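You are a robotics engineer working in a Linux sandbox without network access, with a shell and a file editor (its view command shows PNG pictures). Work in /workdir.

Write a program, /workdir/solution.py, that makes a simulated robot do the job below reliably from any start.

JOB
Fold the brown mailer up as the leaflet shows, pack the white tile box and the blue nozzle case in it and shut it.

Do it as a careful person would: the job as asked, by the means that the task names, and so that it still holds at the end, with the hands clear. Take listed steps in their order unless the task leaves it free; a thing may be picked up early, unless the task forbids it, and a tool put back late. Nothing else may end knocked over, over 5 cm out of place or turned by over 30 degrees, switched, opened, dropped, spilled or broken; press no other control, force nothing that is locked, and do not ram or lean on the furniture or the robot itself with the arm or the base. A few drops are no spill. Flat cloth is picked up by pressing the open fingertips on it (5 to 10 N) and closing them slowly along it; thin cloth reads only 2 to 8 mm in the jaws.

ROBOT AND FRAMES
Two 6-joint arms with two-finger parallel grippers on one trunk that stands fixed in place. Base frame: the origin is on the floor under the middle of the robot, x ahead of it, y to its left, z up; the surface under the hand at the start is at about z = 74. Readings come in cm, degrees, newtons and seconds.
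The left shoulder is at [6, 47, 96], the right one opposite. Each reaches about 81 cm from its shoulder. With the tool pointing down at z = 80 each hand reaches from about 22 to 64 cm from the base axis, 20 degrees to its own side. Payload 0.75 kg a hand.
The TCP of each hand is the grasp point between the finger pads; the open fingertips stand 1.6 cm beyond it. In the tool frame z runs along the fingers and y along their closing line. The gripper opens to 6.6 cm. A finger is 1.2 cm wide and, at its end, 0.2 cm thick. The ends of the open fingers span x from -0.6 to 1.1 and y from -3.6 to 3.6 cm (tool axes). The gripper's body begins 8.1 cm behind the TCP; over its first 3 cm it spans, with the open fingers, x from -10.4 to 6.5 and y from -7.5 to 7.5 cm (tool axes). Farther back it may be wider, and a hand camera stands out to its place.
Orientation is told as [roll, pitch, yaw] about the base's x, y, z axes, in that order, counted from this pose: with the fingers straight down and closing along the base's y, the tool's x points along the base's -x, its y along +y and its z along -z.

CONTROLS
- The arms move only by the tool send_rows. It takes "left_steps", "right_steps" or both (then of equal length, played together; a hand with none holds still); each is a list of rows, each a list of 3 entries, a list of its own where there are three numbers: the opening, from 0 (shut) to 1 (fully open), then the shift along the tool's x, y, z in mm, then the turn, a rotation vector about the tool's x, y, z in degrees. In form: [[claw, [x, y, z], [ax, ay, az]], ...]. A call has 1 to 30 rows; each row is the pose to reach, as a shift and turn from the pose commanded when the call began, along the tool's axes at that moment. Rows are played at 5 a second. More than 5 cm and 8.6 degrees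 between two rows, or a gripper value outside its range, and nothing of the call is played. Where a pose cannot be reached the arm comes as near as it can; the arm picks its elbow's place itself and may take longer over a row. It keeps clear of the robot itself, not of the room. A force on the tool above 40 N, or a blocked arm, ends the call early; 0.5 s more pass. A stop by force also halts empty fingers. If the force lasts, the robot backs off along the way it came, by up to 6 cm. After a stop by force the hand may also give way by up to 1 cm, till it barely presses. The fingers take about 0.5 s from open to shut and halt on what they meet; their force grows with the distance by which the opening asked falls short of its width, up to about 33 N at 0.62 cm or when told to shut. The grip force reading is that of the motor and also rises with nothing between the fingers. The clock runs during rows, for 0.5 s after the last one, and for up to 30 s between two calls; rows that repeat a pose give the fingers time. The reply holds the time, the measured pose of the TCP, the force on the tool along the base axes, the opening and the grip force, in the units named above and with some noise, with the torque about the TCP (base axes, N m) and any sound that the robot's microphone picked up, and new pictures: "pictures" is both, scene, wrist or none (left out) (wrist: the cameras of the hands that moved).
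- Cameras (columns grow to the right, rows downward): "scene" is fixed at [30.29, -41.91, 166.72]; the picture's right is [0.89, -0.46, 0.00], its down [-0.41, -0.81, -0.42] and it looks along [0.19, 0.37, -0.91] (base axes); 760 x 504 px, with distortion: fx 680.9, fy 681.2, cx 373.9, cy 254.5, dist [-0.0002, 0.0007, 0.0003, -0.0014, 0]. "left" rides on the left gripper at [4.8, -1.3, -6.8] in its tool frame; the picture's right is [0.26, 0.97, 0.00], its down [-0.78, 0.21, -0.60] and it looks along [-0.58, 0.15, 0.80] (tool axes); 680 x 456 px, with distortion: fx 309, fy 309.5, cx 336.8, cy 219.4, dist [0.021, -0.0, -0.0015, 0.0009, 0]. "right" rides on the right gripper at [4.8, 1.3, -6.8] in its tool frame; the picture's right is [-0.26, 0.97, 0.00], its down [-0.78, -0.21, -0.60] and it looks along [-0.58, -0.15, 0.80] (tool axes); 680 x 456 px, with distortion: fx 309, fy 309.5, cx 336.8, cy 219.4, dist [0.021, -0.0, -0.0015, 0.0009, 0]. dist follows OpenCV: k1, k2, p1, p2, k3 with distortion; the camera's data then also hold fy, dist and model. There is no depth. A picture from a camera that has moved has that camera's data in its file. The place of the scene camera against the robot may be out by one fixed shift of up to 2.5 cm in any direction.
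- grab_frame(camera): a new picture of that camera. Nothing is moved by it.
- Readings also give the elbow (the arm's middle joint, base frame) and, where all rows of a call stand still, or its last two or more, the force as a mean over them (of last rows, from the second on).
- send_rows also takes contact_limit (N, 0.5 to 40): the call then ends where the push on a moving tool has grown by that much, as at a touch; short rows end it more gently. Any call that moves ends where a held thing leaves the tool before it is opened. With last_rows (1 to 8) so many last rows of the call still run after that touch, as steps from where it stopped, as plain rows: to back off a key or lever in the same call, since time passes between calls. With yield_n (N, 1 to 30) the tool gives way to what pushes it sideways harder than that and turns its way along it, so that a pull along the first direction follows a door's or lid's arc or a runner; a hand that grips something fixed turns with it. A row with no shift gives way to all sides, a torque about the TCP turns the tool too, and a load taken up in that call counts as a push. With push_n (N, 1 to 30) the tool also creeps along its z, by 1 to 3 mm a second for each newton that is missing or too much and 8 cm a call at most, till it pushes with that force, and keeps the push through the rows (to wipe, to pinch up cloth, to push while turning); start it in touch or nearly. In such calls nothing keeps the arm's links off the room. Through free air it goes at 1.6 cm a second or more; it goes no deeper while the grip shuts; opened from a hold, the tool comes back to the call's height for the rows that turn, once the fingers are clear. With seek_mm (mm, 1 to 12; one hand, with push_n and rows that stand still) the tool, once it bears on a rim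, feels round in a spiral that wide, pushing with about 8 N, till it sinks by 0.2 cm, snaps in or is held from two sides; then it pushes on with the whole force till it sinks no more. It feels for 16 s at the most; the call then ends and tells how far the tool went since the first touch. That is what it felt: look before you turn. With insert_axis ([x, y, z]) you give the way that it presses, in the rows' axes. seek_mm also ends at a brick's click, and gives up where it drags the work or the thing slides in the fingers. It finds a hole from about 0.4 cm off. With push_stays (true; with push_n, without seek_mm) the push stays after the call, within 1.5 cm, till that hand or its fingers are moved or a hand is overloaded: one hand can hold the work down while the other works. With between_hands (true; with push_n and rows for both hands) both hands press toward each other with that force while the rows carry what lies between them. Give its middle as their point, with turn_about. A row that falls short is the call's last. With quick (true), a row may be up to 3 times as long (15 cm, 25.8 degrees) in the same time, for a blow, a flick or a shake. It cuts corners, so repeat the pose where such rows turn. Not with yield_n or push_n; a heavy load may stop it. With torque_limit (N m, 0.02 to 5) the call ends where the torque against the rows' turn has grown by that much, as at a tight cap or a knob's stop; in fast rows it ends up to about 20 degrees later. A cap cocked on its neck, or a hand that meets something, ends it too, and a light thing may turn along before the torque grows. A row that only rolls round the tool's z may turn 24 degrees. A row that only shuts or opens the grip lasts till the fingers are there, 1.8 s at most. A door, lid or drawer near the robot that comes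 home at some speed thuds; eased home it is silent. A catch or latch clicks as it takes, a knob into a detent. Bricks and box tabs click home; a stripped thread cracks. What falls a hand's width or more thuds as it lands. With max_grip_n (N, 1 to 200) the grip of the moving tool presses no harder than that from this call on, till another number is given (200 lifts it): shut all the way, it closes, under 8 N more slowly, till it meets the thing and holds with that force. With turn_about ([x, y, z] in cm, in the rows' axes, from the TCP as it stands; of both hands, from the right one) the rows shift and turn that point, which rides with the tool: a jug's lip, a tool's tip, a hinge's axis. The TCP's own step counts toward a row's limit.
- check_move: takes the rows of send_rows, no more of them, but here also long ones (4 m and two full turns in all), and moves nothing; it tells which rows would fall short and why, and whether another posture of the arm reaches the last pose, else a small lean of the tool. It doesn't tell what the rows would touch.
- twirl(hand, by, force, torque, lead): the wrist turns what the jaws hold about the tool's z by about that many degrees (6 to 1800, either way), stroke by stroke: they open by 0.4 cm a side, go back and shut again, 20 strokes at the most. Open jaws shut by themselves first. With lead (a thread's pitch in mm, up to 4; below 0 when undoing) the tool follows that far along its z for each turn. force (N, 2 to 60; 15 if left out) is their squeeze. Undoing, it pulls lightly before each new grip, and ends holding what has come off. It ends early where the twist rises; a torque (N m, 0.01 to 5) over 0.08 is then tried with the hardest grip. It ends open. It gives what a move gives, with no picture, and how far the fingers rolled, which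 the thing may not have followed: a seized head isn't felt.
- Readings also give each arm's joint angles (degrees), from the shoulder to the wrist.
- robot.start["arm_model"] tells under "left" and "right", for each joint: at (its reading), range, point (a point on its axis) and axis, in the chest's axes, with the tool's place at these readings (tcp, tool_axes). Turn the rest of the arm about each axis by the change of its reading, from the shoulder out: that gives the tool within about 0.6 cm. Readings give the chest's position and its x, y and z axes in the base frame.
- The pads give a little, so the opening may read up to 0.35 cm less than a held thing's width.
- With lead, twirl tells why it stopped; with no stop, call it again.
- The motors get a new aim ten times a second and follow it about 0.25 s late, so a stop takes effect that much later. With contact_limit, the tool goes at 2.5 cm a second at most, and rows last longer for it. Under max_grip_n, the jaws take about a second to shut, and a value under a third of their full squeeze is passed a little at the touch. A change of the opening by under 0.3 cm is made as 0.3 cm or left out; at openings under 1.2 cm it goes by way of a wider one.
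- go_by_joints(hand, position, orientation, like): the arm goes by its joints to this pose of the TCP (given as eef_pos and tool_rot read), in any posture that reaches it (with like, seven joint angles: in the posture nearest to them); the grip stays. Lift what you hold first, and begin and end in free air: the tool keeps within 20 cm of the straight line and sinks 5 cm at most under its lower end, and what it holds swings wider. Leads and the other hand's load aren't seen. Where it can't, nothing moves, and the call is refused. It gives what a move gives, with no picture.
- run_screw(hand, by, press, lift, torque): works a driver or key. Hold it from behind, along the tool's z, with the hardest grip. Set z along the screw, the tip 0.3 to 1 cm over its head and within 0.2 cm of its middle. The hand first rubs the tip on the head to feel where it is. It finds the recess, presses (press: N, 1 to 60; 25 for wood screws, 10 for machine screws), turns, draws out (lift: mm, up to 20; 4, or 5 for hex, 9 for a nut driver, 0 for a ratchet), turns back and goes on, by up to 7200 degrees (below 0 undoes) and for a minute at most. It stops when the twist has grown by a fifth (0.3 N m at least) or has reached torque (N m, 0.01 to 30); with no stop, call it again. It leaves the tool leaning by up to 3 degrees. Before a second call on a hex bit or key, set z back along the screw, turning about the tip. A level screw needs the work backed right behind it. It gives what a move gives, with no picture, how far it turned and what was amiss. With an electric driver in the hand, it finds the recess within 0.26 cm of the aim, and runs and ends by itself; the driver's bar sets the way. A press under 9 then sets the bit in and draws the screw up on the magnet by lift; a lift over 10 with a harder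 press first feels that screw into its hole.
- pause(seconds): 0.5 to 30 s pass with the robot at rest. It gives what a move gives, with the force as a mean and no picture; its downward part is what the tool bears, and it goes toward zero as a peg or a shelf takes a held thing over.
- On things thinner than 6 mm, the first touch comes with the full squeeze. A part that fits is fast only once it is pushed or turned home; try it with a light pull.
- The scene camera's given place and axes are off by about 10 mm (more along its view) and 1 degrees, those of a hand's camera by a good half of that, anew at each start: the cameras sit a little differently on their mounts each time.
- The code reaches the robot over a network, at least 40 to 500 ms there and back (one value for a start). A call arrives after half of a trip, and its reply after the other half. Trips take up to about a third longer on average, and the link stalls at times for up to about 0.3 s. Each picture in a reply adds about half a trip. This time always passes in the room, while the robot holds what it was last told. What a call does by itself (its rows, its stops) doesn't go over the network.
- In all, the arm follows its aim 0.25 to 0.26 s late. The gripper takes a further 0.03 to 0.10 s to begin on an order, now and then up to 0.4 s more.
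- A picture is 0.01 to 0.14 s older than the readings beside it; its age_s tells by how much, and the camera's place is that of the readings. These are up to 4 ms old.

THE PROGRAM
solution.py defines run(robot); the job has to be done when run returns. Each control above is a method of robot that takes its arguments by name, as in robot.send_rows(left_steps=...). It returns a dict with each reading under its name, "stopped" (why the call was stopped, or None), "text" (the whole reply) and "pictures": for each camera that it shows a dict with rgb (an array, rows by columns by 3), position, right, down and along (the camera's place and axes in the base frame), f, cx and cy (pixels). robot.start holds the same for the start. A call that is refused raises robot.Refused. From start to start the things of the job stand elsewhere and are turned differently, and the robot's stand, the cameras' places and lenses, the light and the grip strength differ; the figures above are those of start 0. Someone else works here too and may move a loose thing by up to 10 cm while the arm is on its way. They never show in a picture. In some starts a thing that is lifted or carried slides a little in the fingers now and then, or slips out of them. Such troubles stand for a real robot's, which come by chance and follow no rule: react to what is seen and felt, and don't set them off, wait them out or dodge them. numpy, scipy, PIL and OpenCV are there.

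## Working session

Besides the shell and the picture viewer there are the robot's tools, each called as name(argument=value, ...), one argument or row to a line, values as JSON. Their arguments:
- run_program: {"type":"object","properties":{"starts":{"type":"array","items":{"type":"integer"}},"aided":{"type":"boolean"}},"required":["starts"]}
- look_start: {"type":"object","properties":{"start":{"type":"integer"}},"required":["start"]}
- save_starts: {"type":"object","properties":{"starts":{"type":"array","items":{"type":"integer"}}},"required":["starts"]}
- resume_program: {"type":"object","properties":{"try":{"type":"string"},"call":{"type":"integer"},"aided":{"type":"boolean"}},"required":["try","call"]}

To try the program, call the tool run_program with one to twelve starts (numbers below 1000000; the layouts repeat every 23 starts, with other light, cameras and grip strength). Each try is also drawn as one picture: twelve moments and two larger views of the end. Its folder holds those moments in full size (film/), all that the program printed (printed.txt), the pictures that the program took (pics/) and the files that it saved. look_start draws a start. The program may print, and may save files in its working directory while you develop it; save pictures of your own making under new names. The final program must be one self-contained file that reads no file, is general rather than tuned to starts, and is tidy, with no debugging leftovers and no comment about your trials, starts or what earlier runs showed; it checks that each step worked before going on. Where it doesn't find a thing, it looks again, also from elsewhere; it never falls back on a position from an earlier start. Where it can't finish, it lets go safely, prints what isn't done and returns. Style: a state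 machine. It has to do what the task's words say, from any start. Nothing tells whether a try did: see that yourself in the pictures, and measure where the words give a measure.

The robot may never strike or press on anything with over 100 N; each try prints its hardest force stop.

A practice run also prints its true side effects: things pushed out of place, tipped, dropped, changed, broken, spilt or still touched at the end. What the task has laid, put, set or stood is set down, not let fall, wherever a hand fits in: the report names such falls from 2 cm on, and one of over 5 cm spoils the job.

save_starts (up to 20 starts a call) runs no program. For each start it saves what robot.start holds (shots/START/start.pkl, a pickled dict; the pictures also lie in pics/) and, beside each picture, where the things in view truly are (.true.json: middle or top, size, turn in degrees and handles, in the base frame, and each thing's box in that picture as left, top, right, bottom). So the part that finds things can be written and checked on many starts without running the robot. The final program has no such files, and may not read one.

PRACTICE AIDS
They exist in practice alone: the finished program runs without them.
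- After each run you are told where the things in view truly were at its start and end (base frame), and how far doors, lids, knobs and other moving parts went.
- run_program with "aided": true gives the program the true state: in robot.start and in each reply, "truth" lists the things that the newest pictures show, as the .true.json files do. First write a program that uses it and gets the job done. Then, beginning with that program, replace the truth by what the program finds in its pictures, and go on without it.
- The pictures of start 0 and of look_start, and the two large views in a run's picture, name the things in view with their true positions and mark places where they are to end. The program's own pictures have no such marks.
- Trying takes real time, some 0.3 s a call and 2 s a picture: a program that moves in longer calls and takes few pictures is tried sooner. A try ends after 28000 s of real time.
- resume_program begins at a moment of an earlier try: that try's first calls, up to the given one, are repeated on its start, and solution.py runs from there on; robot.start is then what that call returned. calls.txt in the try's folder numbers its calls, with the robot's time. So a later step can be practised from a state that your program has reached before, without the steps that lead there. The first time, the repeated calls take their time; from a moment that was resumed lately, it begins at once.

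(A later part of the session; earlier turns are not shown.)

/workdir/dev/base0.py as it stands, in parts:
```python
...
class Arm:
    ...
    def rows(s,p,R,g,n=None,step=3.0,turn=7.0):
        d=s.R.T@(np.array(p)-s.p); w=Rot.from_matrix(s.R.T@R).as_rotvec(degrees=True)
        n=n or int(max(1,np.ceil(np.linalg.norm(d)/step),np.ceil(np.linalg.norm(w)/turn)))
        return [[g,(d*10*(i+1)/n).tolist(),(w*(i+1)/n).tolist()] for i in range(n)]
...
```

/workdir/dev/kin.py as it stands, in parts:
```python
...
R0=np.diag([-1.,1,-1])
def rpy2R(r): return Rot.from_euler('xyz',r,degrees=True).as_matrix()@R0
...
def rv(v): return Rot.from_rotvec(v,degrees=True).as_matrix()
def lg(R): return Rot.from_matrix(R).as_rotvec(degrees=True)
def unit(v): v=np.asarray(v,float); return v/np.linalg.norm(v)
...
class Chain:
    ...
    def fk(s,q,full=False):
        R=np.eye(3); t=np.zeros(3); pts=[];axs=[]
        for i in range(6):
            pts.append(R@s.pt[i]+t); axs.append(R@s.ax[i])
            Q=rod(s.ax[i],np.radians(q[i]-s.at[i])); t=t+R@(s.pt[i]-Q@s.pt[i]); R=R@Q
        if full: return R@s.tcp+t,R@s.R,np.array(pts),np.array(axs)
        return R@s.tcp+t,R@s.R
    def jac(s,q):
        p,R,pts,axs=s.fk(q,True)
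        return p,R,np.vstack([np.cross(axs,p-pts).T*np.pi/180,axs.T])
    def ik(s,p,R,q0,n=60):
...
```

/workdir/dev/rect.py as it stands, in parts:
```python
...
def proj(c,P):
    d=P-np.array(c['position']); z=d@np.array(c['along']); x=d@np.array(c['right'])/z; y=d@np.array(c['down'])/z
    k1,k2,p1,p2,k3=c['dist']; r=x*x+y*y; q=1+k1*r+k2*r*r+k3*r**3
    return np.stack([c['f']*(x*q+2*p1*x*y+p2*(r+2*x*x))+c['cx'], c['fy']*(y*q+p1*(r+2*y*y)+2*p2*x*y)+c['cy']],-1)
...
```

```bash
cd /workdir; grep -n '!!' runs/004_start6/printed.txt | head -3 | cut -c1-400; cat > dev/flat.py <<'EOF'
import numpy as np, cv2
from kin import *
from scipy.optimize import least_squares
from scipy.spatial import cKDTree
def arc(cx,cy,r,a0,a1,n): return [(cx+r*np.cos(a),cy+r*np.sin(a)) for a in np.radians(np.linspace(a0,a1,n))]
HALF=arc(-10.7,0,1.1,0,90,5)+[(-10.7,8.0),(-10.55,8.05),(-10.45,9.7),(-8.9,12.2),(-5.3,12.2),(-4.78,11.9),(-4.78,14.43),(-4.4,14.43),(-4.35,15.1),(-4.05,21.05),(-.85,21.05),(-.85,21.3),(.85,21.3),(.85,21.05),(4.05,21.05),(4.35,15.1),(4.4,14.43),(4.78,14.43),(4.78,11.9),(5.3,12.2),(8.9,12.2),(10.45,9.7),(10.55,8.05),(10.95,7.4),(11.6,9.2),(13,11),(14.9,12.3),(17.2,12.3),(19.1,7.3),(19.7,7.25),(19.7,6.7)]+arc(22.9,4.4,2.3,90,0,5)
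def outline(half=HALF,step=.25):
    P=np.array(list(half)+[(x,-y) for x,y in half[::-1]][:-1]); pts=[];ns=[]
    for a,b in zip(P,np.roll(P,-1,0)):
        L=np.linalg.norm(b-a); n=max(1,int(round(L/step))); d=(b-a)/L
        for t in (np.arange(n)+.5)/n: pts.append(a+(b-a)*t); ns.append([-d[1],d[0]])
    return np.array(pts),np.array(ns)
def camR(c): return Rot.from_matrix(np.stack([c['right'],c['down'],c['along']],1)).as_matrix()
def pix(c,D):
    x=D[...,0]/D[...,2]; y=D[...,1]/D[...,2]
    k1,k2,p1,p2,k3=c['dist']; r=x*x+y*y; q=1+k1*r+k2*r*r+k3*r**3
    return np.stack([c['f']*(x*q+2*p1*x*y+p2*(r+2*x*x))+c['cx'], c['fy']*(y*q+p1*(r+2*y*y)+2*p2*x*y)+c['cy']],-1)
def rays(c,uv):
    K=np.array([[c['f'],0,c['cx']],[0,c['fy'],c['cy']],[0,0,1]])
    n=cv2.undistortPoints(np.asarray(uv,float).reshape(-1,1,2),K,np.array(c['dist'],float)).reshape(-1,2)
    return np.c_[n,np.ones(len(n))]
def edges(rgb):
    f=cv2.GaussianBlur(rgb.astype(np.float32),(0,0),.8); s=f.sum(2)+20
    w=(f[...,0]-f[...,2])/s; lum=f.mean(2)
    tab=(lum>90)&(w<.09)&(w>-.05); w0=np.median(w[tab]); l0=np.median(lum[tab])
    br=(w>w0+.09)&(lum>.4*l0); w1=np.median(w[br]); 
    b=f[...,2]; a=(w-w0)/(w1-w0)
    m=((a>.5)&(lum>.33*l0)).astype(np.uint8); m=cv2.morphologyEx(m,cv2.MORPH_OPEN,np.ones((3,3),np.uint8))
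    T=cv2.erode(((a<.3)&(lum>.6*l0)).astype(np.uint8),np.ones((3,3),np.uint8))
    near=cv2.dilate(T,cv2.getStructuringElement(cv2.MORPH_ELLIPSE,(9,9)))>0
    e=(m>0)&(cv2.erode(m,np.array([[0,1,0],[1,1,1],[0,1,0]],np.uint8))==0)&near
    ys,xs=np.nonzero(e); g=cv2.GaussianBlur(a,(0,0),1.); gx=cv2.Sobel(g,cv2.CV_32F,1,0)[ys,xs]; gy=cv2.Sobel(g,cv2.CV_32F,0,1)[ys,xs]
    n=-np.c_[gx,gy]; n/=np.linalg.norm(n,axis=1)[:,None]+1e-9; p=np.c_[xs,ys].astype(np.float32)
    ts=np.linspace(-2.5,3.5,13); Q=(p[:,None]+n[:,None]*ts[None,:,None]).astype(np.float32)
    v=cv2.remap(a.astype(np.float32),Q[...,0],Q[...,1],cv2.INTER_LINEAR); v=np.clip(v/np.maximum(v[:,:1],.6),0,1)
    t=ts[0]+np.trapezoid(v,ts,axis=1)
    return p+n*t[:,None],n
def fit_cam(c,M,cen,half=HALF,E=None,gates=(60,40,25,15,8,4,2.5,2,2)):
    """true camera pose, given the true blank pose"""
    o,on=outline(half); W=np.c_[o,np.full(len(o),.2)]@M.T+cen; Wn=np.c_[on,np.zeros(len(o))]@M.T
    e,en=E if E is not None else edges(c['rgb']); p=np.array(c['position'],float); R=camR(c)
    for gate in gates:
      for it in range(3):
        D=(W-p)@R; ok=D[:,2]>3; u=pix(c,D[ok]); Tn=np.cross([0,0,1],Wn[ok])
        tt=pix(c,(W[ok]+.05*Tn-p)@R)-u; n=np.c_[-tt[:,1],tt[:,0]]; n/=np.linalg.norm(n,axis=1)[:,None]
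        n*=np.sign(((pix(c,(W[ok]+.05*Wn[ok]-p)@R)-u)*n).sum(1))[:,None]
        d,i=cKDTree(np.c_[u,n*gate*1.2]).query(np.c_[e,en*gate*1.2]); k=d<gate*1.2+3
        Wk=W[ok][i[k]]; nk=n[i[k]]; ek=e[k]
        def res(x):
            r=((pix(c,(Wk-p-x[:3])@(rv(x[3:])@R))-ek)*nk).sum(1)
            return np.r_[r,x[:3]*gate*.5,x[3:]*gate*.05]
        s=least_squares(res,np.zeros(6),loss='cauchy',f_scale=gate/3,max_nfev=4); p=p+s.x[:3]; R=rv(s.x[3:])@R
    r=s.fun[:-6]
    Jm=s.jac[:-6]; cov=np.linalg.inv(Jm.T@Jm+1e-6*np.eye(6))
    return p,R,dict(n=int(k.sum()),tot=len(e),med=np.median(np.abs(r)),e=ek,u=pix(c,(W[ok]-p)@R),sd=np.sqrt(np.diag(cov))*2,cov=cov)
EOF
cat > dev/cal1.py <<'EOF'
import sys,pickle; sys.path.insert(0,'dev')
from flat import *
np.set_printoptions(precision=2,suppress=True,linewidth=200)
out=[]
for run in sys.argv[1:]:
  log=pickle.load(open(f'runs/{run}/log.pkl','rb'))
  th={t['name']:t for l in log for t in l['r'].get('truth',[])}
  cen=np.array([*th['brown mailer']['centre'][:2],74.]); d=np.array(th['brown mailer left inner wall']['handles'][0])-th['brown mailer right inner wall']['handles'][0]
  M=rv([0,0,np.degrees(np.arctan2(d[1],d[0]))-90]); ims=[]
  for l in log[1:]:
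    r=l['r']
    for h,c in r.get('pictures',{}).items():
        try: p,R,inf=fit_cam(c,M,cen)
        except Exception as ex: print('fail',ex); continue
        o=dict(run=run,h=h,c=c,p=p,R=R,inf=inf,M=M,cen=cen,r={k:v for k,v in r.items() if k not in('pictures','truth')},am=log[0]['r']['arm_model'],cmd=l['cmd']); out.append(o)
        if h!='scene':
            Rt=rpy2R(r[h+'_tool_rot']); pt=np.array(r[h+'_eef_pos']); dR=R@camR(c).T; pt2=p+dR@(pt-c['position'])
            print(h[0],inf['n'],f"{inf['med']:.2f}",'tcp err',pt2-pt,'rot',lg(dR),'intool',Rt.T@lg(dR),'sd',inf['sd'][:3].max().round(2),np.array(r[h+'_joint angles'])[J].round(0))
        else: print('scene',inf['n'],f"{inf['med']:.2f}",p-c['position'],lg(R@camR(c).T))
        im=c['rgb'][...,::-1].copy()
        for u in inf['u']: 
            if np.abs(u).max()<2000: cv2.circle(im,tuple(np.round(u).astype(int)),1,(0,0,255),-1)
        ims.append(cv2.resize(im,(272,182)))
  ims+=[ims[0]*0]*(30-len(ims)); cv2.imwrite(f'/tmp/{run}.png',np.vstack([np.hstack(ims[i:i+5]) for i in range(0,30,5)]))
pickle.dump(out,open('/tmp/cal.pkl','wb'))
EOF
time python3 dev/cal1.py 004_start11
```

```text
29:  !! None ['left hand out of reach, approached as far as the arm can: row 2 (row 2: the arm is stretched; short by 1.9 cm and 0.0 degrees)']
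38:  !! None ['right hand out of reach, approached as far as the arm can: row 2 (row 2: the arm would meet the other arm; short by 0.5 cm and 2.0 degrees)']
41:  !! None ['right hand out of reach, approached as far as the arm can: row 1 (row 1: the arm would meet the other arm; short by 0.8 cm and 5.0 degrees)']
scene 722 0.16 [-0.21  0.89 -1.05] [ 0.03  0.58 -0.57]
l 684 0.32 tcp err [ 0.03 -0.44 -1.6 ] rot [ 3.45 -0.03 -1.52] intool [-2.75  2.57 -0.25] sd 0.07 [ 29.  38.  85.  45.  71. -29.]
l 576 0.18 tcp err [-0.   -0.91 -0.92] rot [ 2.36  0.07 -2.09] intool [0.2  2.82 1.4 ] sd 0.05 [ 37.  24. 111.  51.  42. -72.]
l 746 0.21 tcp err [ 0.84 -1.01 -0.56] rot [ 1.37 -2.14 -0.78] intool [-1.99  1.31  1.18] sd 0.08 [ 58.  14. 103.  -8.  54. -31.]
l 787 0.17 tcp err [ 1.11 -0.34 -0.59] rot [ 1.73 -2.51 -0.24] intool [-2.87 -0.92  0.53] sd 0.13 [56. 19. 93. -1. 63. 19.]
l 767 0.14 tcp err [ 1.17 -0.33 -0.28] rot [ 0.89 -2.66 -0.46] intool [-1.74 -2.11  0.78] sd 0.11 [ 65.  19.  96. -11.  57.  47.]
l 854 0.24 tcp err [ 0.72 -0.99 -0.65] rot [ 2.14 -2.06 -0.44] intool [-1.84  2.29  0.62] sd 0.05 [ 50.  24.  90.  -3.  63. -44.]
l 874 0.28 tcp err [ 0.96 -0.76 -0.73] rot [ 2.09 -1.96 -0.52] intool [-2.27  1.74  0.55] sd 0.05 [ 51.  27.  88.  -1.  65. -30.]
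l 583 0.17 tcp err [ 0.64 -1.44 -0.02] rot [ 0.15 -1.75 -1.64] intool [-1.49 -0.64  1.78] sd 0.12 [ 67.  20. 108. -36.  38.   2.]
l 685 0.13 tcp err [ 0.85  0.45 -0.67] rot [ 1.34 -3.16 -0.26] intool [-0.21 -3.42  0.35] sd 0.1 [63. 32. 79. -3. 68. 84.]
l 832 0.24 tcp err [ 1.08  0.08 -0.76] rot [ 1.53 -2.32 -0.37] intool [-1.74 -2.1   0.65] sd 0.05 [60. 26. 90.  4. 58. 53.]
l 661 0.24 tcp err [ 0.43  0.66 -1.01] rot [ 2.   -2.52  0.13] intool [ 0.58 -3.16  0.21] sd 0.14 [ 58.  28.  79.   9.  66. 104.]
l 864 0.23 tcp err [ 1.04  0.16 -0.76] rot [ 1.85 -2.47 -0.49] intool [-2.03 -2.28  0.68] sd 0.06 [56. 24. 92.  3. 60. 50.]
l 873 0.28 tcp err [ 0.55  0.37 -1.43] rot [ 2.52 -1.76 -0.44] intool [-2.76 -1.41  0.17] sd 0.05 [46. 36. 76. 24. 69. 31.]
l 663 0.17 tcp err [ 0.16 -0.53 -1.21] rot [ 2.22 -0.04 -1.98] intool [-1.32  2.3   1.35] sd 0.06 [ 35.  24. 110.  50.  44. -41.]
r 840 0.27 tcp err [-0.44 -0.45  0.82] rot [-1.22  2.51 -1.82] intool [2.04 0.6  2.56] sd 0.08 [53. 31. 76. 15. 62. 91.]
r 1039 0.27 tcp err [-0.42 -0.94  0.78] rot [-1.39  2.63 -1.42] intool [1.28 1.92 2.35] sd 0.05 [49. 33. 80. 21. 61. 44.]
r 961 0.40 tcp err [ 0.57 -1.27  0.49] rot [-1.99  2.24 -0.74] intool [-1.03  1.85  2.25] sd 0.04 [ 41.  52.  52.  33.  87. -29.]
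r 688 0.17 tcp err [ 0.92 -1.25  0.69] rot [-1.27  1.36 -2.3 ] intool [-1.44  1.07  2.36] sd 0.18 [ 60.  41.  62.  -0.  68. -47.]
r 996 0.25 tcp err [ 1.01 -0.84  0.78] rot [-1.4   1.28 -2.38] intool [-1.81  0.77  2.32] sd 0.05 [ 57.  31.  74.  -2.  68. -66.]
r 869 0.34 tcp err [ 0.87 -1.01  0.45] rot [-1.72  2.09 -1.31] intool [-1.75  0.93  2.26] sd 0.03 [ 44.  43.  68.  25.  68. -67.]
r 769 0.23 tcp err [ 1.06 -0.96  0.66] rot [-1.52  1.51 -2.09] intool [-1.77  0.52  2.36] sd 0.08 [ 52.  42.  53.   8.  82. -71.]
r 821 0.33 tcp err [ 1.   -1.01  0.6 ] rot [-1.78  1.8  -1.56] intool [-1.81  0.89  2.19] sd 0.04 [ 48.  44.  60.  16.  75. -65.]
r 944 0.24 tcp err [ 0.64 -1.29  0.77] rot [-1.45  1.34 -2.26] intool [-0.89  1.82  2.21] sd 0.04 [ 62.  49.  52.  -2.  76. -16.]
r 769 0.14 tcp err [ 0.17 -1.18  0.48] rot [-1.43  2.66 -1.11] intool [-0.95  1.81  2.48] sd 0.05 [ 42.  36.  86.  36.  60. -30.]
r 1020 0.31 tcp err [ 0.65 -1.18  0.45] rot [-1.37  2.05 -1.9 ] intool [-1.44  1.5   2.31] sd 0.03 [ 54.  33.  87.  10.  44. -43.]
r 752 0.26 tcp err [ 0.92 -1.08  0.52] rot [-1.47  2.12 -1.58] intool [-1.88  0.94  2.18] sd 0.05 [ 51.  38.  76.  15.  55. -62.]
r 1087 0.35 tcp err [-0.19 -1.05  0.81] rot [-1.35  3.   -0.89] intool [0.43 2.35 2.43] sd 0.06 [43. 25. 92. 35. 63. 17.]
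r 890 0.26 tcp err [-0.57 -0.67  0.81] rot [-0.2   3.6  -0.75] intool [-0.42  2.06  3.02] sd 0.1 [ 41.  25. 113.  72.  35. -32.]
real	0m5.799s
user	0m5.499s
sys	0m0.321s
```

View /tmp/004_start11.png

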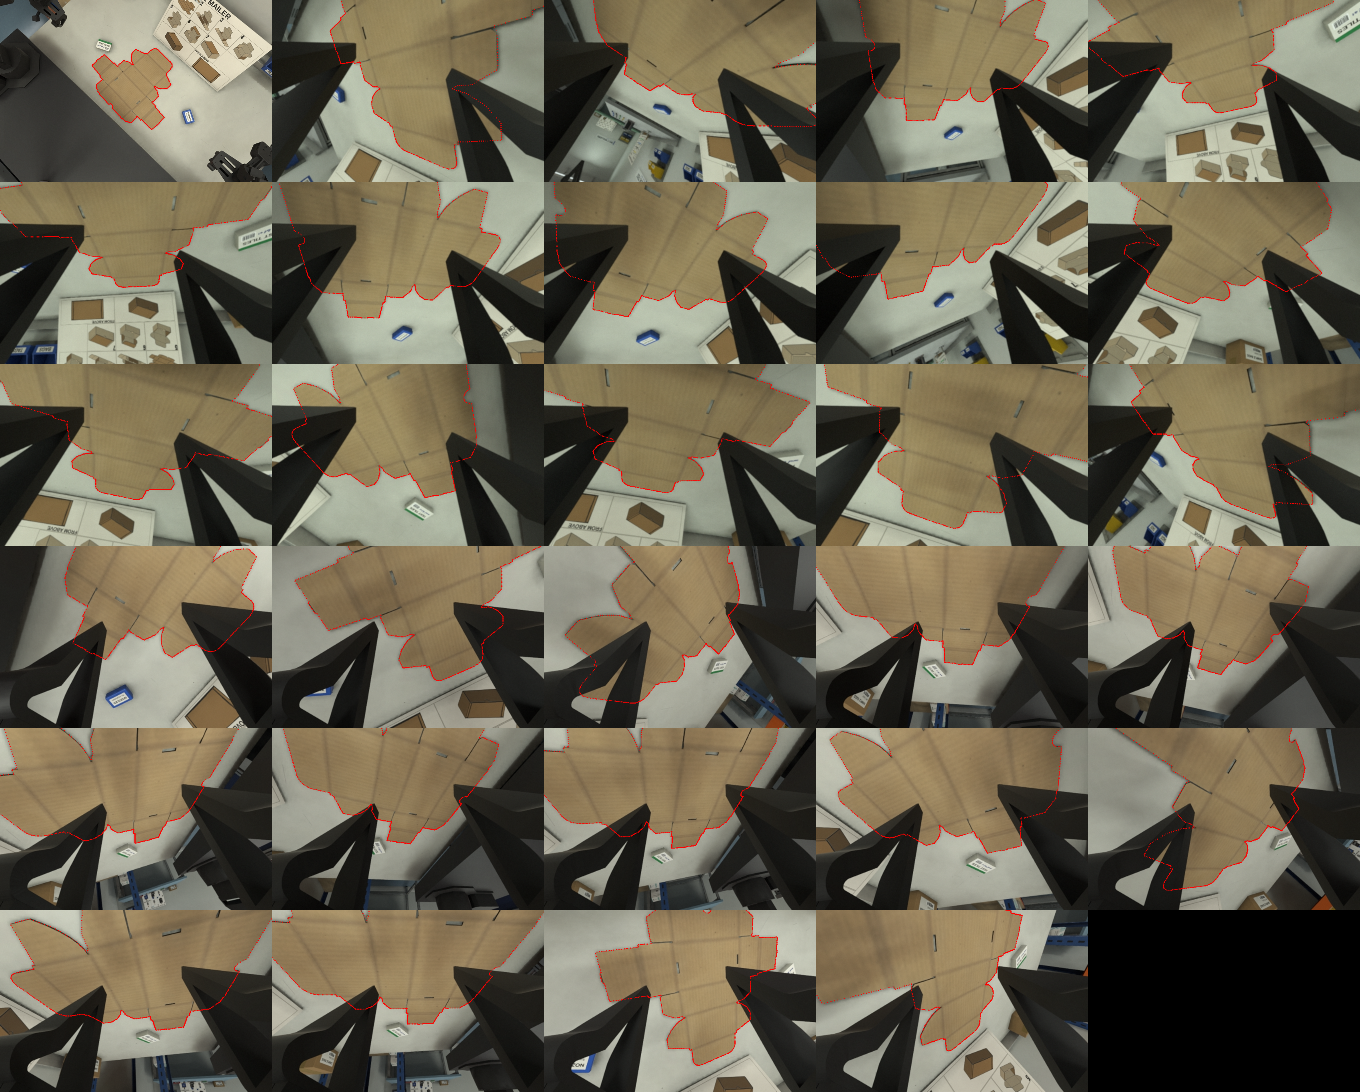

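```bash
cd /workdir; cat > dev/cal2.py <<'EOF'
import sys,pickle; sys.path.insert(0,'dev')
from flat import *
np.set_printoptions(precision=2,suppress=True,linewidth=200)
out=pickle.load(open('/tmp/cal.pkl','rb'))
for run in sorted(set(o['run'] for o in out)):
 for h in('left','right'):
  O=[o for o in out if o['h']==h and o['run']==run and o['inf']['med']<.6 and o['inf']['n']>400]; ch=Chain(O[0]['am'][h])
  D=[]
  for o in O:
    q=np.array(o['r'][h+'_joint angles'])[J]; Rt=rpy2R(o['r'][h+'_tool_rot']); pt=np.array(o['r'][h+'_eef_pos']); c=o['c']
    p0,R0_=ch.fk(q); pts,axs=ch.fk(q,True)[2:]
    com=pt-Rt[:,2]*11; g=np.array([np.cross(com-pts[i],[0,0,-1])@axs[i] for i in range(6)])
    qc=ch.ik(o['cmd'][h][0],o['cmd'][h][1],q)[0]
    D.append((q,Rt,pt,Rt.T@(c['position']-pt),Rt.T@camR(c),o,p0,R0_,g,qc-q))
  print(run,h,'fk-vs-read',np.abs([d[6]-d[2] for d in D]).max(0),'mount',np.mean([d[3] for d in D],0),np.std([d[3] for d in D],0))
  for mode in ['off','off+sag','off+sag+lash','off+base']:
    def res(x,pr=True):
        r=[]
        for q,Rt,pt,mp,mR,o,p0,R0_,g,dq in D:
            qq=q+x[:6]
            if 'sag' in mode: qq=qq+x[12:18]*g/30
            if 'lash' in mode: qq=qq+x[18:24]*np.tanh(dq/.2)
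            p,R=ch.fk(qq); p=p+pt-p0; R=R@R0_.T@Rt
            if 'base' in mode: p=rv(x[27:30])@(p-[6,47*(1 if h=='left' else -1),96])+[6,47*(1 if h=='left' else -1),96]+x[24:27]; R=rv(x[27:30])@R
            cp=p+R@(mp+x[6:9]); cR=R@rv(x[9:12])@mR
            r+=[*(cp-o['p']),*(lg(cR@o['R'].T)*.4)]
        return np.r_[r,x*.02] if pr else np.reshape(r,(-1,6))
    s=least_squares(res,np.zeros(30)); r=res(s.x,False)
    print('  ',mode,'rms',np.sqrt((r**2).mean(0)),'q',s.x[:6],'m',s.x[6:12],'\n        ',s.x[12:][np.abs(s.x[12:])>1e-6])
EOF
python3 dev/cal2.py
```

```text
004_start11 left fk-vs-read [0.04 0.06 0.06] mount [ 4.76 -1.34 -6.78] [0.07 0.04 0.04]
   off rms [0.07 0.08 0.04 0.05 0.05 0.05] q [ 1.13  0.79 -0.84 -3.56  0.32  1.33] m [-0.72  0.35  0.55  0.25 -0.05 -0.86] 
         []
   off+sag rms [0.07 0.08 0.04 0.05 0.05 0.05] q [ 1.13  1.08 -0.66 -3.57  0.33  1.34] m [-0.73  0.35  0.56  0.25 -0.06 -0.84] 
         [-0.19 -0.21 -0.14  0.7  -0.  ]
   off+sag+lash rms [0.07 0.07 0.03 0.05 0.05 0.05] q [ 1.14  1.08 -0.44 -1.72  0.32  1.39] m [-0.73  0.35  0.55  0.26 -0.05 -0.82] 
         [-0.19 -0.44 -0.17  0.9  -0.01 -0.01 -0.01 -0.05 -1.88 -0.06  0.02]
   off+base rms [0.07 0.07 0.04 0.04 0.04 0.04] q [ 0.72  0.   -0.13 -3.55  0.18  0.89] m [-0.7   0.35  0.51  0.28 -0.12 -1.31] 
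         [ 0.2  -0.26 -0.07  0.25  0.16 -0.45]
004_start11 right fk-vs-read [0.07 0.05 0.06] mount [ 4.75  1.28 -6.71] [0.02 0.02 0.01]
   off rms [0.12 0.12 0.12 0.16 0.08 0.1 ] q [-0.59  1.03 -1.61  0.41  2.59  1.68] m [ 0.62 -0.44 -0.96  0.27  0.34  0.14] 
         []
   off+sag rms [0.09 0.12 0.13 0.16 0.07 0.09] q [-0.66  0.22  0.62  0.36  2.78  1.59] m [ 0.58 -0.42 -0.86  0.31  0.27  0.18] 
         [ 0.44 -2.38 -0.87  0.3   0.09]
   off+sag+lash rms [0.09 0.12 0.12 0.16 0.07 0.1 ] q [-0.65  0.05  0.67  0.39  2.73  1.57] m [ 0.59 -0.42 -0.88  0.34  0.28  0.19] 
         [ 0.55 -2.44 -0.93 -0.09  0.11  0.   -0.04 -0.01 -0.05 -0.11 -0.06]
   off+base rms [0.08 0.06 0.09 0.04 0.03 0.05] q [ 0.25  0.37 -0.11  0.03  1.43  1.29] m [ 0.61 -0.34 -0.4   0.15  0.3   0.95] 
         [ 0.76 -0.17  0.89  0.09  0.47 -0.18]
```

```bash
cd /workdir; cat > dev/fr1.py <<'EOF'
import sys,pickle; sys.path.insert(0,'dev')
from kin import *
np.set_printoptions(precision=2,suppress=True,linewidth=200)
log=pickle.load(open('runs/004_start11/log.pkl','rb'))
for h in('left','right'):
    ch=Chain(log[0]['r']['arm_model'][h]); A=[];T=[];S=[];G=[]; qp=None
    for l in log:
        r=l['r']; q=np.array(r[h+'_joint angles'])[J]
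        qm=ch.ik(np.array(r[h+'_eef_pos']),rpy2R(r[h+'_tool_rot']),q)[0]
        qc=ch.ik(l['cmd'][h][0],l['cmd'][h][1],q)[0]
        if h in r.get('pictures',{}) and qp is not None:
            p,R,pts,axs=ch.fk(q,True); F=np.array(r[h+'_contact_force']); Mq=np.array(r[h+'_ft_torque'])
            tau=np.cross(axs,p-pts)@F/100+axs@Mq
            A.append(qm-qc);T.append(tau);S.append(qc-qp); G.append(np.cross(axs,p-R[:,2]*11-pts)@[0,0,-1.])
            print(h[0],'dq',qm-qc,'tau',tau,'mv',(qc-qp).round(0))
        qp=qc
    A,T,S,G=map(np.array,(A,T,S,G))
    for j in range(6):
        X=np.c_[A[:,j],np.ones(len(A))]; k=np.linalg.lstsq(X,T[:,j],rcond=None)[0]
        X2=np.c_[np.sign(S[:,j]),np.ones(len(A))]; k2=np.linalg.lstsq(X2,A[:,j],rcond=None)[0]
        print(j,'Kp Nm/deg, off',k,'res',np.std(X@k-T[:,j]).round(2),'fric,sag',k2,'res',np.std(X2@k2-A[:,j]).round(2))
EOF
python3 dev/fr1.py
```

```text
l dq [-0.27 -0.21 -0.49 -0.54  0.38  0.77] tau [ 1.29  0.29  3.1  -0.85  1.98 -0.01] mv [  8.  57. -32.  45. -11. -51.]
l dq [-0.42  0.59  0.03 -0.41 -0.05  0.07] tau [-1.2   1.39 -2.49  0.24 -1.74 -0.06] mv [  8. -15.  25.   6. -29. -42.]
l dq [-0.05  0.73  0.86 -0.69 -0.33  0.65] tau [-0.41  2.51  1.76  0.06 -0.05  0.05] mv [ 21. -10.  -8. -59.  13.  40.]
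l dq [ 0.3  -0.31  0.18 -0.7   0.02 -0.03] tau [ 0.05  0.59  2.45 -0.06  1.39 -0.06] mv [-2.  6. -9.  6.  9. 51.]
l dq [-0.01 -0.06 -0.88 -0.49  0.73  0.05] tau [ 0.05 -1.86 -1.38 -0.03  0.06  0.04] mv [  9.   0.   4. -10.  -6.  28.]
l dq [-0.01 -0.17  0.1  -0.44 -0.19  0.15] tau [-0.06  1.04  3.93  0.18  2.13  0.07] mv [-15.   5.  -7.   8.   6. -91.]
l dq [-0.11 -0.31  0.47 -0.88 -0.43  0.14] tau [-0.28  0.96  3.58 -0.2   1.97 -0.06] mv [ 0.  3. -3.  2.  2. 14.]
l dq [-0.12  1.21 -0.51 -0.82  0.52  0.5 ] tau [ 0.51  1.48 -2.67 -0.18 -1.76  0.07] mv [ 17.  -8.  21. -35. -28.  32.]
l dq [ 0.3  -0.06  0.14 -0.96  0.15  0.19] tau [ 0.25  0.34  2.22  0.04  1.59 -0.05] mv [ -5.  13. -30.  33.  30.  81.]
l dq [ 0.1   1.1  -0.45 -0.72  0.43  0.43] tau [ 0.22  0.23 -3.98  0.05 -2.66 -0.04] mv [ -3.  -8.  12.   6. -10. -31.]
l dq [ 0.3  -0.26  0.32 -0.79 -0.28  0.22] tau [ 0.36  0.87  3.74 -0.23  2.3  -0.08] mv [ -3.   4. -12.   5.   9.  51.]
l dq [ 0.24  1.21 -0.54 -0.63  0.38  0.59] tau [ 0.51 -0.03 -4.02  0.39 -2.58  0.04] mv [ -2.  -6.  14.  -6.  -6. -54.]
l dq [-0.05 -0.42  0.3  -0.57 -0.29  0.22] tau [ 0.92  1.03  3.7  -0.5   2.24 -0.04] mv [-10.  14. -16.  20.  10. -19.]
l dq [ 0.4   0.92 -0.57 -0.77  0.01  0.9 ] tau [-0.82  0.89 -2.53  0.28 -1.55 -0.1 ] mv [-11. -13.  35.  27. -26. -73.]
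0 Kp Nm/deg, off [0.07 0.1 ] res 0.63 fric,sag [-0.18  0.02] res 0.15
1 Kp Nm/deg, off [0.27 0.62] res 0.92 fric,sag [-0.59  0.37] res 0.18
2 Kp Nm/deg, off [4.21 0.84] res 2.27 fric,sag [-0.36 -0.13] res 0.32
3 Kp Nm/deg, off [ 0.02 -0.04] res 0.32 fric,sag [-0.01 -0.67] res 0.16
4 Kp Nm/deg, off [-2.73  0.44] res 1.6 fric,sag [-0.27  0.07] res 0.22
5 Kp Nm/deg, off [ 0.02 -0.02] res 0.06 fric,sag [-0.1   0.35] res 0.26
r dq [-0.09 -0.83  0.74 -0.19  0.34 -0.05] tau [ 0.37  0.05  1.92 -0.13  1.7  -0.02] mv [ 33.  50. -42.  16. -20.  70.]
r dq [-0.   -0.64  0.15 -0.18 -0.23  0.44] tau [-0.05 -1.84 -0.25  0.16  0.56  0.08] mv [ -5.   2.   4.   6.  -1. -47.]
r dq [ 0.16 -0.21  0.11 -0.04 -0.13  0.36] tau [ 2.02  1.18  3.95 -0.48  3.33  0.01] mv [ -8.  19. -27.  12.  26. -73.]
r dq [ 0.04  1.56 -0.99 -0.02  0.74  0.  ] tau [ 0.19 -0.37 -4.72  0.2  -3.76  0.07] mv [ 20. -12.  11. -33. -20. -17.]
r dq [ 0.28  1.26 -0.76 -0.16  0.56  0.57] tau [-0.29  0.4  -4.24 -0.03 -3.32  0.04] mv [ -4. -10.  11.  -2.   0. -20.]
r dq [-0.16 -0.2  -0.13 -0.08  0.25 -0.12] tau [ 0.28 -1.1   0.07  0.02  0.75 -0.04] mv [-12.  13.  -7.  27.   0.  -0.]
r dq [-0.2  -0.3   0.01  0.2   0.14  0.05] tau [0.5  1.68 4.17 0.06 3.04 0.01] mv [  7.  -0. -15. -17.  14.  -4.]
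r dq [-0.01 -0.3  -0.77 -0.53  0.4   0.14] tau [-0.11 -2.1  -1.49  0.05 -0.14 -0.07] mv [-4.  2.  8.  9. -7.  5.]
r dq [ 0.   -0.8   1.11 -0.09 -0.64 -0.36] tau [-0.29  1.89  4.46  0.08  3.26  0.01] mv [ 14.   5. -10. -19.   2.  49.]
r dq [-0.17  1.24 -0.42 -0.14 -0.07 -0.01] tau [-1.55  1.34 -2.21 -0.13 -2.41 -0.03] mv [-20. -14.  36.  38. -16. -14.]
r dq [ 0.09  1.37 -0.64 -0.28  0.69  0.62] tau [-0.32  0.93 -2.96  0.18 -2.04  0.09] mv [ 12.  -3.   1. -26. -16. -14.]
r dq [ 0.23 -0.1  -0.29 -0.37  0.17  0.51] tau [ 1.04  0.94  3.81 -0.17  2.34 -0.02] mv [ -3.   6. -12.   5.  11. -19.]
r dq [ 0.01  1.36 -0.74  0.06  0.49 -0.12] tau [-1.87  0.27 -3.91  0.24 -2.74 -0.04] mv [ -8. -14.  17.  20.   8.  80.]
r dq [ 0.11 -0.42 -0.68 -0.16  0.44  0.38] tau [ 0.03 -2.22 -1.76  0.34  0.38 -0.1 ] mv [ -2.   1.  21.  37. -28. -50.]
0 Kp Nm/deg, off [ 1.98 -0.04] res 0.88 fric,sag [-0.04  0.01] res 0.14
1 Kp Nm/deg, off [0.33 0.01] res 1.32 fric,sag [-0.76  0.32] res 0.46
2 Kp Nm/deg, off [4.29 0.79] res 1.99 fric,sag [-0.43 -0.17] res 0.41
3 Kp Nm/deg, off [0.09 0.04] res 0.2 fric,sag [-0.06 -0.13] res 0.16
4 Kp Nm/deg, off [-4.33  1.04] res 1.82 fric,sag [-0.11  0.22] res 0.36
5 Kp Nm/deg, off [ 0.06 -0.01] res 0.05 fric,sag [-0.19  0.09] res 0.24
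```

```bash
cd /workdir; cat > dev/cal3.py <<'EOF'
import sys,pickle; sys.path.insert(0,'dev')
from flat import *
np.set_printoptions(precision=2,suppress=True,linewidth=200)
out=pickle.load(open('/tmp/cal.pkl','rb')); C={}
for h in('left','right'):
  O=[o for o in out if o['h']==h and o['inf']['med']<.6 and o['inf']['n']>400]; ch=Chain(O[0]['am'][h]); D=[]
  for o in O:
    q=np.array(o['r'][h+'_joint angles'])[J]; Rt=rpy2R(o['r'][h+'_tool_rot']); pt=np.array(o['r'][h+'_eef_pos']); c=o['c']
    q=ch.ik(pt,Rt,q)[0]
    D.append((q,Rt.T@(c['position']-pt),Rt.T@camR(c),o))
  sh=np.array([6,47*(1 if h=='left' else -1),96])
  def res(x,pr=True):
    r=[]
    for q,mp,mR,o in D:
        p,R=ch.fk(q+x[:6]); p=rv(x[15:18])@(p-sh)+sh+x[12:15]; R=rv(x[15:18])@R
        cp=p+R@(mp+x[6:9]); cR=R@rv(x[9:12])@mR
        r+=[*(cp-o['p']),*(lg(cR@o['R'].T)*.4)]
    return np.r_[r,x*.05*np.r_[[.5]*6,[2]*3,[2]*3,[1]*3,[1]*3]] if pr else np.reshape(r,(-1,6))
  s=least_squares(res,np.zeros(18)); C[h]=s.x; print(h,np.sqrt((res(s.x,False)**2).mean(0)),s.x, np.sqrt(np.diag(np.linalg.inv(s.jac.T@s.jac)))*.07)
o=[o for o in out if o['h']=='scene'][0]; C['scene']=(o['p'],o['R'])
pickle.dump(C,open('dev/cal11.pkl','wb'))
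EOF
python3 dev/cal3.py
cat > dev/bot.py <<'EOF'
import numpy as np, pickle, sys, builtins
from kin import *
np.set_printoptions(precision=2,suppress=True,linewidth=160)
_f=open('out.txt','w')
def print(*a): builtins.print(*a,file=_f,flush=True)
FR=np.array([.18,.75,.5,.1,.3,.25]); SAG=np.array([0,.45,-.1,0,.1,0])
class Hand:
    def __init__(s,name,start,cal):
        s.n=name; s.ch=Chain(start['arm_model'][name]); s.x=cal; s.sh=np.array([6,47*(1 if name=='left' else -1),96.])
        s.q=s.read(start); s.qm=s.q.copy(); s.cmd=s.ch.fk(s.q); s.g=1.0; s.dir=np.zeros(6); s.bias=SAG.copy(); s.qc=s.q.copy()
    def read(s,r): return s.ch.ik(np.array(r[s.n+'_eef_pos']),rpy2R(r[s.n+'_tool_rot']),np.array(r[s.n+'_joint angles'])[J])[0]
    def fk(s,q):
        p,R=s.ch.fk(q+s.x[:6]); B=rv(s.x[15:18]); return B@(p-s.sh)+s.sh+s.x[12:15],B@R
    def ik(s,p,R,q0):
        B=rv(s.x[15:18]); q,e1,e2=s.ch.ik(B.T@(p-s.sh-s.x[12:15])+s.sh,B.T@R,q0+s.x[:6])
        if e1>.1 or e2>.5: print('IK FAIL',s.n,p,q,e1,e2)
        return q-s.x[:6]
    def step(s,q):
        s.dir=np.clip(s.dir+(q-s.q)/.25,-1,1); s.q=q; s.qc=q+FR*s.dir-s.bias
        return s.ch.fk(s.qc)
    def tip(s,q=None):
        p,R=s.fk(s.qm if q is None else q); return p+R[:,2]*1.6,R
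class Bot:
    """poses are those of the fingertip point (1.6 beyond the TCP), in true coordinates"""
    def __init__(s,robot,cal,state=None):
        s.r=robot; s.log=[]; s.H=state or {h:Hand(h,robot.start,cal[h]) for h in('left','right')}; s.n=0; s.note(robot.start); s.n=0
    def note(s,r):
        s.last=r; s.n+=1
        if 'left_eef_pos' in r:
            for H in s.H.values(): H.qm=H.read(r)
        s.log.append({'r':r,'H':pickle.dumps(s.H)}); return r
    def save(s): pickle.dump(s.log,open('log.pkl','wb'))
    def dense(s,h,way,step,turn):
        H=s.H[h]; p,R=H.tip(H.q); g=H.g; q=H.q; out=[]
        for w in way:
            p2,R2=np.array(w[0],float),w[1]; g2=w[2] if len(w)>2 else g
            v=lg(R.T@R2); n=int(max(1,np.ceil(np.linalg.norm(p2-p)/step),np.ceil(np.linalg.norm(v)/turn)))
            for i in range(n):
                Ri=R@rv(v*(i+1)/n); q=H.ik(p+(p2-p)*(i+1)/n-1.6*Ri[:,2],Ri,q); out.append((q,g2))
            p,R,g=p2,R2,g2
        return out
    def play(s,P,hold=0,pictures=None,**k):
        n=max(len(v) for v in P.values())+hold
        for v in P.values(): v+=[v[-1]]*(n-len(v))
        for i in range(0,n,30):
            a={}
            for h,v in P.items():
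                H=s.H[h]; p,R=H.cmd; rows=[]
                for q,g in v[i:i+30]:
                    H.cmd=p2,R2=H.step(q); H.g=g; rows.append([float(g),(10*R.T@(p2-p)).tolist(),lg(R.T@R2).tolist()])
                a[h+'_steps']=rows
            if pictures and i+30>=n: a['pictures']=pictures
            r=s.note(s.r.send_rows(**a,**k))
            ex=[l for l in r['text'].split('\n') if not l.startswith(('time','left_','right_','chest','left joints','right joints','stops so far'))]
            if r['stopped'] or ex: print('  !!',ex)
            for h in P:
                if r['stopped'] or h+' hand out of reach' in r['text']:
                    H=s.H[h]; H.q=H.qm.copy(); H.cmd=H.ch.fk(H.q)
            if r['stopped']: break
        return r
    def move(s,step=3.2,turn=6.5,left=None,right=None,**k):
        return s.play({h:s.dense(h,w,step,turn) for h,w in(('left',left),('right',right)) if w},**k)
    def settle(s,*hands,tol=.12,n=3,pictures=None):
        for i in range(n):
            P={}
            for h in hands:
                H=s.H[h]; e=H.q-H.qm
                if np.linalg.norm(H.tip(H.q)[0]-H.tip()[0])>tol:
                    for j in range(6):
                        if abs(e[j])>.06:
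                            if np.sign(e[j])*H.dir[j]>.9: H.bias[j]-=e[j]*.8
                            else: H.bias[j]-=e[j]*.3; H.dir[j]=np.sign(e[j])
                    P[h]=[(H.q,H.g)]
            if not P: break
            s.play(P,hold=1)
    def pic(s,*cams):
        for c in cams:
            r=s.r.grab_frame(camera=c); r={**s.last,**r}; s.note(r)
    def truth(s):
        return {t['name'].replace('brown mailer ',''):t for t in s.last.get('truth',[])}
    def box(s):
        t=s.truth()['brown mailer']; return np.array([*t['centre'][:2],74.0]),rv([0,0,t['yaw']+90])
    def angles(s):
        T=s.truth(); m=T.get('brown mailer')
        sh=lambda n:''.join(w[0] for w in n.split()).upper()
        return (f"box{m['centre']} {m['yaw']} t{m['tilt']} " if m else '')+' '.join(f"{sh(n)}={t['now']:.0f}" for n,t in T.items() if 'now' in t and abs(t['now'])>0.5)
    def show(s,tag='',*hands):
        o=f"#{s.n} {tag} t={s.last.get('time')}"
        for h in hands:
            H=s.H[h]; p=H.tip()[0]; o+=f" | {h[0]} {s.M.T@(p-s.c)} d{s.M.T@(p-H.tip(H.q)[0])} F{(s.M.T@s.last[h+'_contact_force']).round(0)} w{s.last[h+'_gripper_width']}"
        print(o,'|',s.angles())
    def W(s,p,z,x,g=None):
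        w=(s.c+s.M@np.array(p,float),s.M@tool(z,x)); return w if g is None else w+(g,)
def tool(z,x):
    z=unit(z); x=np.array(x,float); x=unit(x-z*(x@z)); return np.stack([x,np.cross(z,x),z],1)
def cs(a): return np.cos(np.radians(a)),np.sin(np.radians(a))
EOF
cat > solution.py <<'EOF'
import sys; sys.path.insert(0,'/workdir/dev')
from bot import *
def run(robot):
    b=Bot(robot,pickle.load(open('/workdir/dev/cal11.pkl','rb'))); b.c,b.M=b.box(); W=b.W
    b.move(left=[([32,42,100],R0)])
    for roll in (0,45,90,135):
        R=tool([.3,1,-.25],[0,0,1])@rv([0,0,roll-90])
        b.move(right=[([42,0,97],R,1.0)],hold=1); b.show('mv','right'); b.settle('right'); b.show('settle','right'); b.pic('scene')
        if roll in(0,90):
            b.move(right=[([42,0,97],R,0.0)],hold=3,pictures='both')
    for g in (.75,.5,.25,.1): b.move(right=[([42,-10,92],R0,g)],hold=3,pictures='wrist')
    b.save()
EOF
```

```text
left [0.07 0.07 0.04 0.04 0.04 0.04] [ 0.93  0.01 -0.11 -3.55  0.17  2.04 -0.68  0.43  0.51  0.28 -0.11 -0.16  0.2  -0.26 -0.08  0.24  0.15 -0.23] [1.26 0.42 0.28 0.1  0.13 0.69 0.03 0.06 0.09 0.07 0.07 0.68 0.1  0.14 0.17 0.25 0.19 1.25]
right [0.08 0.06 0.09 0.04 0.03 0.05] [ 0.05  0.37 -0.1   0.03  1.43  2.07  0.62 -0.41 -0.4   0.15  0.29  0.17  0.76 -0.17  0.89  0.1   0.46  0.01] [1.26 0.47 0.25 0.13 0.14 0.69 0.03 0.07 0.09 0.07 0.07 0.68 0.14 0.11 0.17 0.31 0.27 1.25]
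```

run_program(
  starts=[11],
  aided=true,
)

```text
start 11: the program ran to its end; ended at 48 s after 25 calls; force stops 0; side effects: none; picture: runs/005_start11/film.png
truly, at the start (base frame, cm): brown mailer middle [32.0, 5.1, 74.1], turned -94.0 degrees; white tile box middle [40.5, 28.8, 74.8], turned -66.0 degrees; brown mailer inside top [32.4, 5.1, 74.3], turned -94.0 degrees; blue nozzle case middle [42.2, -24.0, 74.9], turned -121.0 degrees; brown mailer right inner wall middle [30.8, -13.0, 74.1], turned to -0.0 degrees (shut 90.0, open 0.0); brown mailer right wall top middle [31.0, -9.7, 74.1], turned to -0.0 degrees (shut 90.0, open 0.0); brown mailer left inner wall middle [33.2, 23.1, 74.1], turned to -0.0 degrees (shut 90.0, open 0.0); brown mailer right outer wall middle [31.2, -6.3, 74.1], turned to -0.0 degrees (shut 90.0, open 0.0); brown mailer right back ear middle [38.9, -5.4, 74.1], turned to 0.0 degrees (shut 90.0, open 0.0); brown mailer left wall top middle [33.0, 19.8, 74.1], turned to -0.0 degrees (shut 90.0, open 0.0); brown mailer left back ear middle [40.2, 14.6, 74.1], turned to 0.0 degrees (shut 90.0, open 0.0); brown mailer left outer wall middle [32.8, 16.5, 74.1], turned to -0.0 degrees (shut 90.0, open 0.0); brown mailer right front ear middle [23.8, -4.4, 74.1], turned to -0.0 degrees (shut 90.0, open 0.0); brown mailer left lid wing middle [47.8, 13.5, 74.1], turned to 0.0 degrees (shut 90.0, open 0.0); brown mailer right lid wing middle [46.5, -5.3, 74.1], turned to 0.0 degrees (shut 90.0, open 0.0); brown mailer back wall middle [39.7, 4.6, 74.1], turned to -0.0 degrees (shut 90.0, open 0.0)
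truly, at the end (base frame, cm): brown mailer middle [32.0, 5.1, 74.1], turned -94.0 degrees; white tile box middle [40.5, 28.8, 74.8], turned -66.0 degrees; brown mailer inside top [32.4, 5.1, 74.3], turned -94.0 degrees; blue nozzle case middle [42.2, -24.0, 74.9], turned -121.0 degrees; brown mailer right back ear middle [38.9, -5.4, 74.1], turned to 0.0 degrees (shut 90.0, open 0.0); brown mailer right lid wing middle [46.5, -5.3, 74.1], turned to 0.0 degrees (shut 90.0, open 0.0); brown mailer right wall top middle [31.0, -9.7, 74.1], turned to -0.0 degrees (shut 90.0, open 0.0); brown mailer right outer wall middle [31.2, -6.3, 74.1], turned to -0.0 degrees (shut 90.0, open 0.0); brown mailer right inner wall middle [30.8, -13.0, 74.1], turned to -0.0 degrees (shut 90.0, open 0.0); brown mailer back wall middle [39.7, 4.6, 74.1], turned to -0.0 degrees (shut 90.0, open 0.0); brown mailer lid middle [47.2, 4.1, 74.1], turned to -0.0 degrees (shut 90.0, open 0.0); brown mailer tuck flap middle [54.4, 3.6, 74.1], turned to -0.0 degrees (shut 90.0, open 0.0); brown mailer right front ear middle [23.8, -4.4, 74.1], turned to -0.0 degrees (shut 90.0, open 0.0); brown mailer front wall middle [24.3, 5.6, 74.1], turned to 0.0 degrees (shut 90.0, open 0.0); leaflet middle [70.8, -5.9, 87.3], turned -91.0 degrees; brown mailer left lid wing middle [47.8, 13.5, 74.1], turned to 0.0 degrees (shut 90.0, open 0.0)
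truly, parts that move: brown mailer right inner wall turns from 90 (shut) to 0 (open) degrees: -0 at the start, -0 to -0 on the way, -0 at the end; brown mailer right wall top turns from 90 (shut) to 0 (open) degrees: -0 at the start, -0 to -0 on the way, -0 at the end; brown mailer left inner wall turns from 90 (shut) to 0 (open) degrees: -0 at the start, -0 to -0 on the way, -0 at the end; brown mailer right outer wall turns from 90 (shut) to 0 (open) degrees: -0 at the start, -0 to -0 on the way, -0 at the end; brown mailer right back ear turns from 90 (shut) to 0 (open) degrees: 0 at the start, 0 to 0 on the way, 0 at the end; brown mailer left wall top turns from 90 (shut) to 0 (open) degrees: -0 at the start, -0 to -0 on the way, -0 at the end; brown mailer left back ear turns from 90 (shut) to 0 (open) degrees: 0 at the start, 0 to 0 on the way, 0 at the end; brown mailer left outer wall turns from 90 (shut) to 0 (open) degrees: -0 at the start, -0 to -0 on the way, -0 at the end
```

```bash
cd /workdir/runs/005_start11; cut -c1-150 out.txt; ls pics | grep png | tr '\n' ' '; python3 -c "
import cv2,glob,numpy as np
f=sorted(glob.glob('pics/*scene.png'))[1:]
a=[cv2.resize(np.clip(cv2.imread(x)[140:400,290:610].astype(float)**.8*3.6,0,255).astype('uint8'),None,fx=1.5,fy=1.5,interpolation=cv2.INTER_CUBIC) for x in f]
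cv2.imwrite('/tmp/a.png',np.vstack([np.hstack(a[:3]),np.hstack(a[3:6])]))"
```

```text
#2 mv t=6.0 | r [10.24 -4.71 23.04] d[-0.09 -0.32  0.04] F[1. 1. 5.] w6.59 | box[32.0, 5.1, 74.1] -94.0 t0 
#3 settle t=7.3 | r [10.29 -4.38 22.99] d[-0.04  0.01 -0.01] F[-7. -7.  2.] w6.59 | box[32.0, 5.1, 74.1] -94.0 t0 
#6 mv t=13.0 | r [10.25 -4.19 22.96] d[-0.08  0.2  -0.04] F[-5. -8.  2.] w6.55 | box[32.0, 5.1, 74.1] -94.0 t0 
#9 settle t=17.0 | r [10.43 -4.35 23.06] d[0.1  0.04 0.06] F[ 2.  1. -8.] w6.55 | box[32.0, 5.1, 74.1] -94.0 t0 
#11 mv t=20.1 | r [10.47 -4.24 23.3 ] d[0.13 0.15 0.3 ] F[ 4.  2. -8.] w6.55 | box[32.0, 5.1, 74.1] -94.0 t0 
#14 settle t=24.1 | r [10.36 -4.45 22.88] d[ 0.03 -0.06 -0.12] F[-1. -1.  2.] w6.55 | box[32.0, 5.1, 74.1] -94.0 t0 
#17 mv t=29.8 | r [10.22 -4.43 22.58] d[-0.11 -0.04 -0.42] F[-0. -0.  1.] w6.55 | box[32.0, 5.1, 74.1] -94.0 t0 
#20 settle t=33.8 | r [10.4  -4.26 23.15] d[0.07 0.13 0.15] F[-7. -8.  2.] w6.55 | box[32.0, 5.1, 74.1] -94.0 t0 
000_left.png 000_right.png 000_scene.png 005_scene.png 006_right.png 006_scene.png 012_scene.png 018_scene.png 019_right.png 019_scene.png 025_scene.png 026_right.png 028_right.png 029_right.png 030_right.png 
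```

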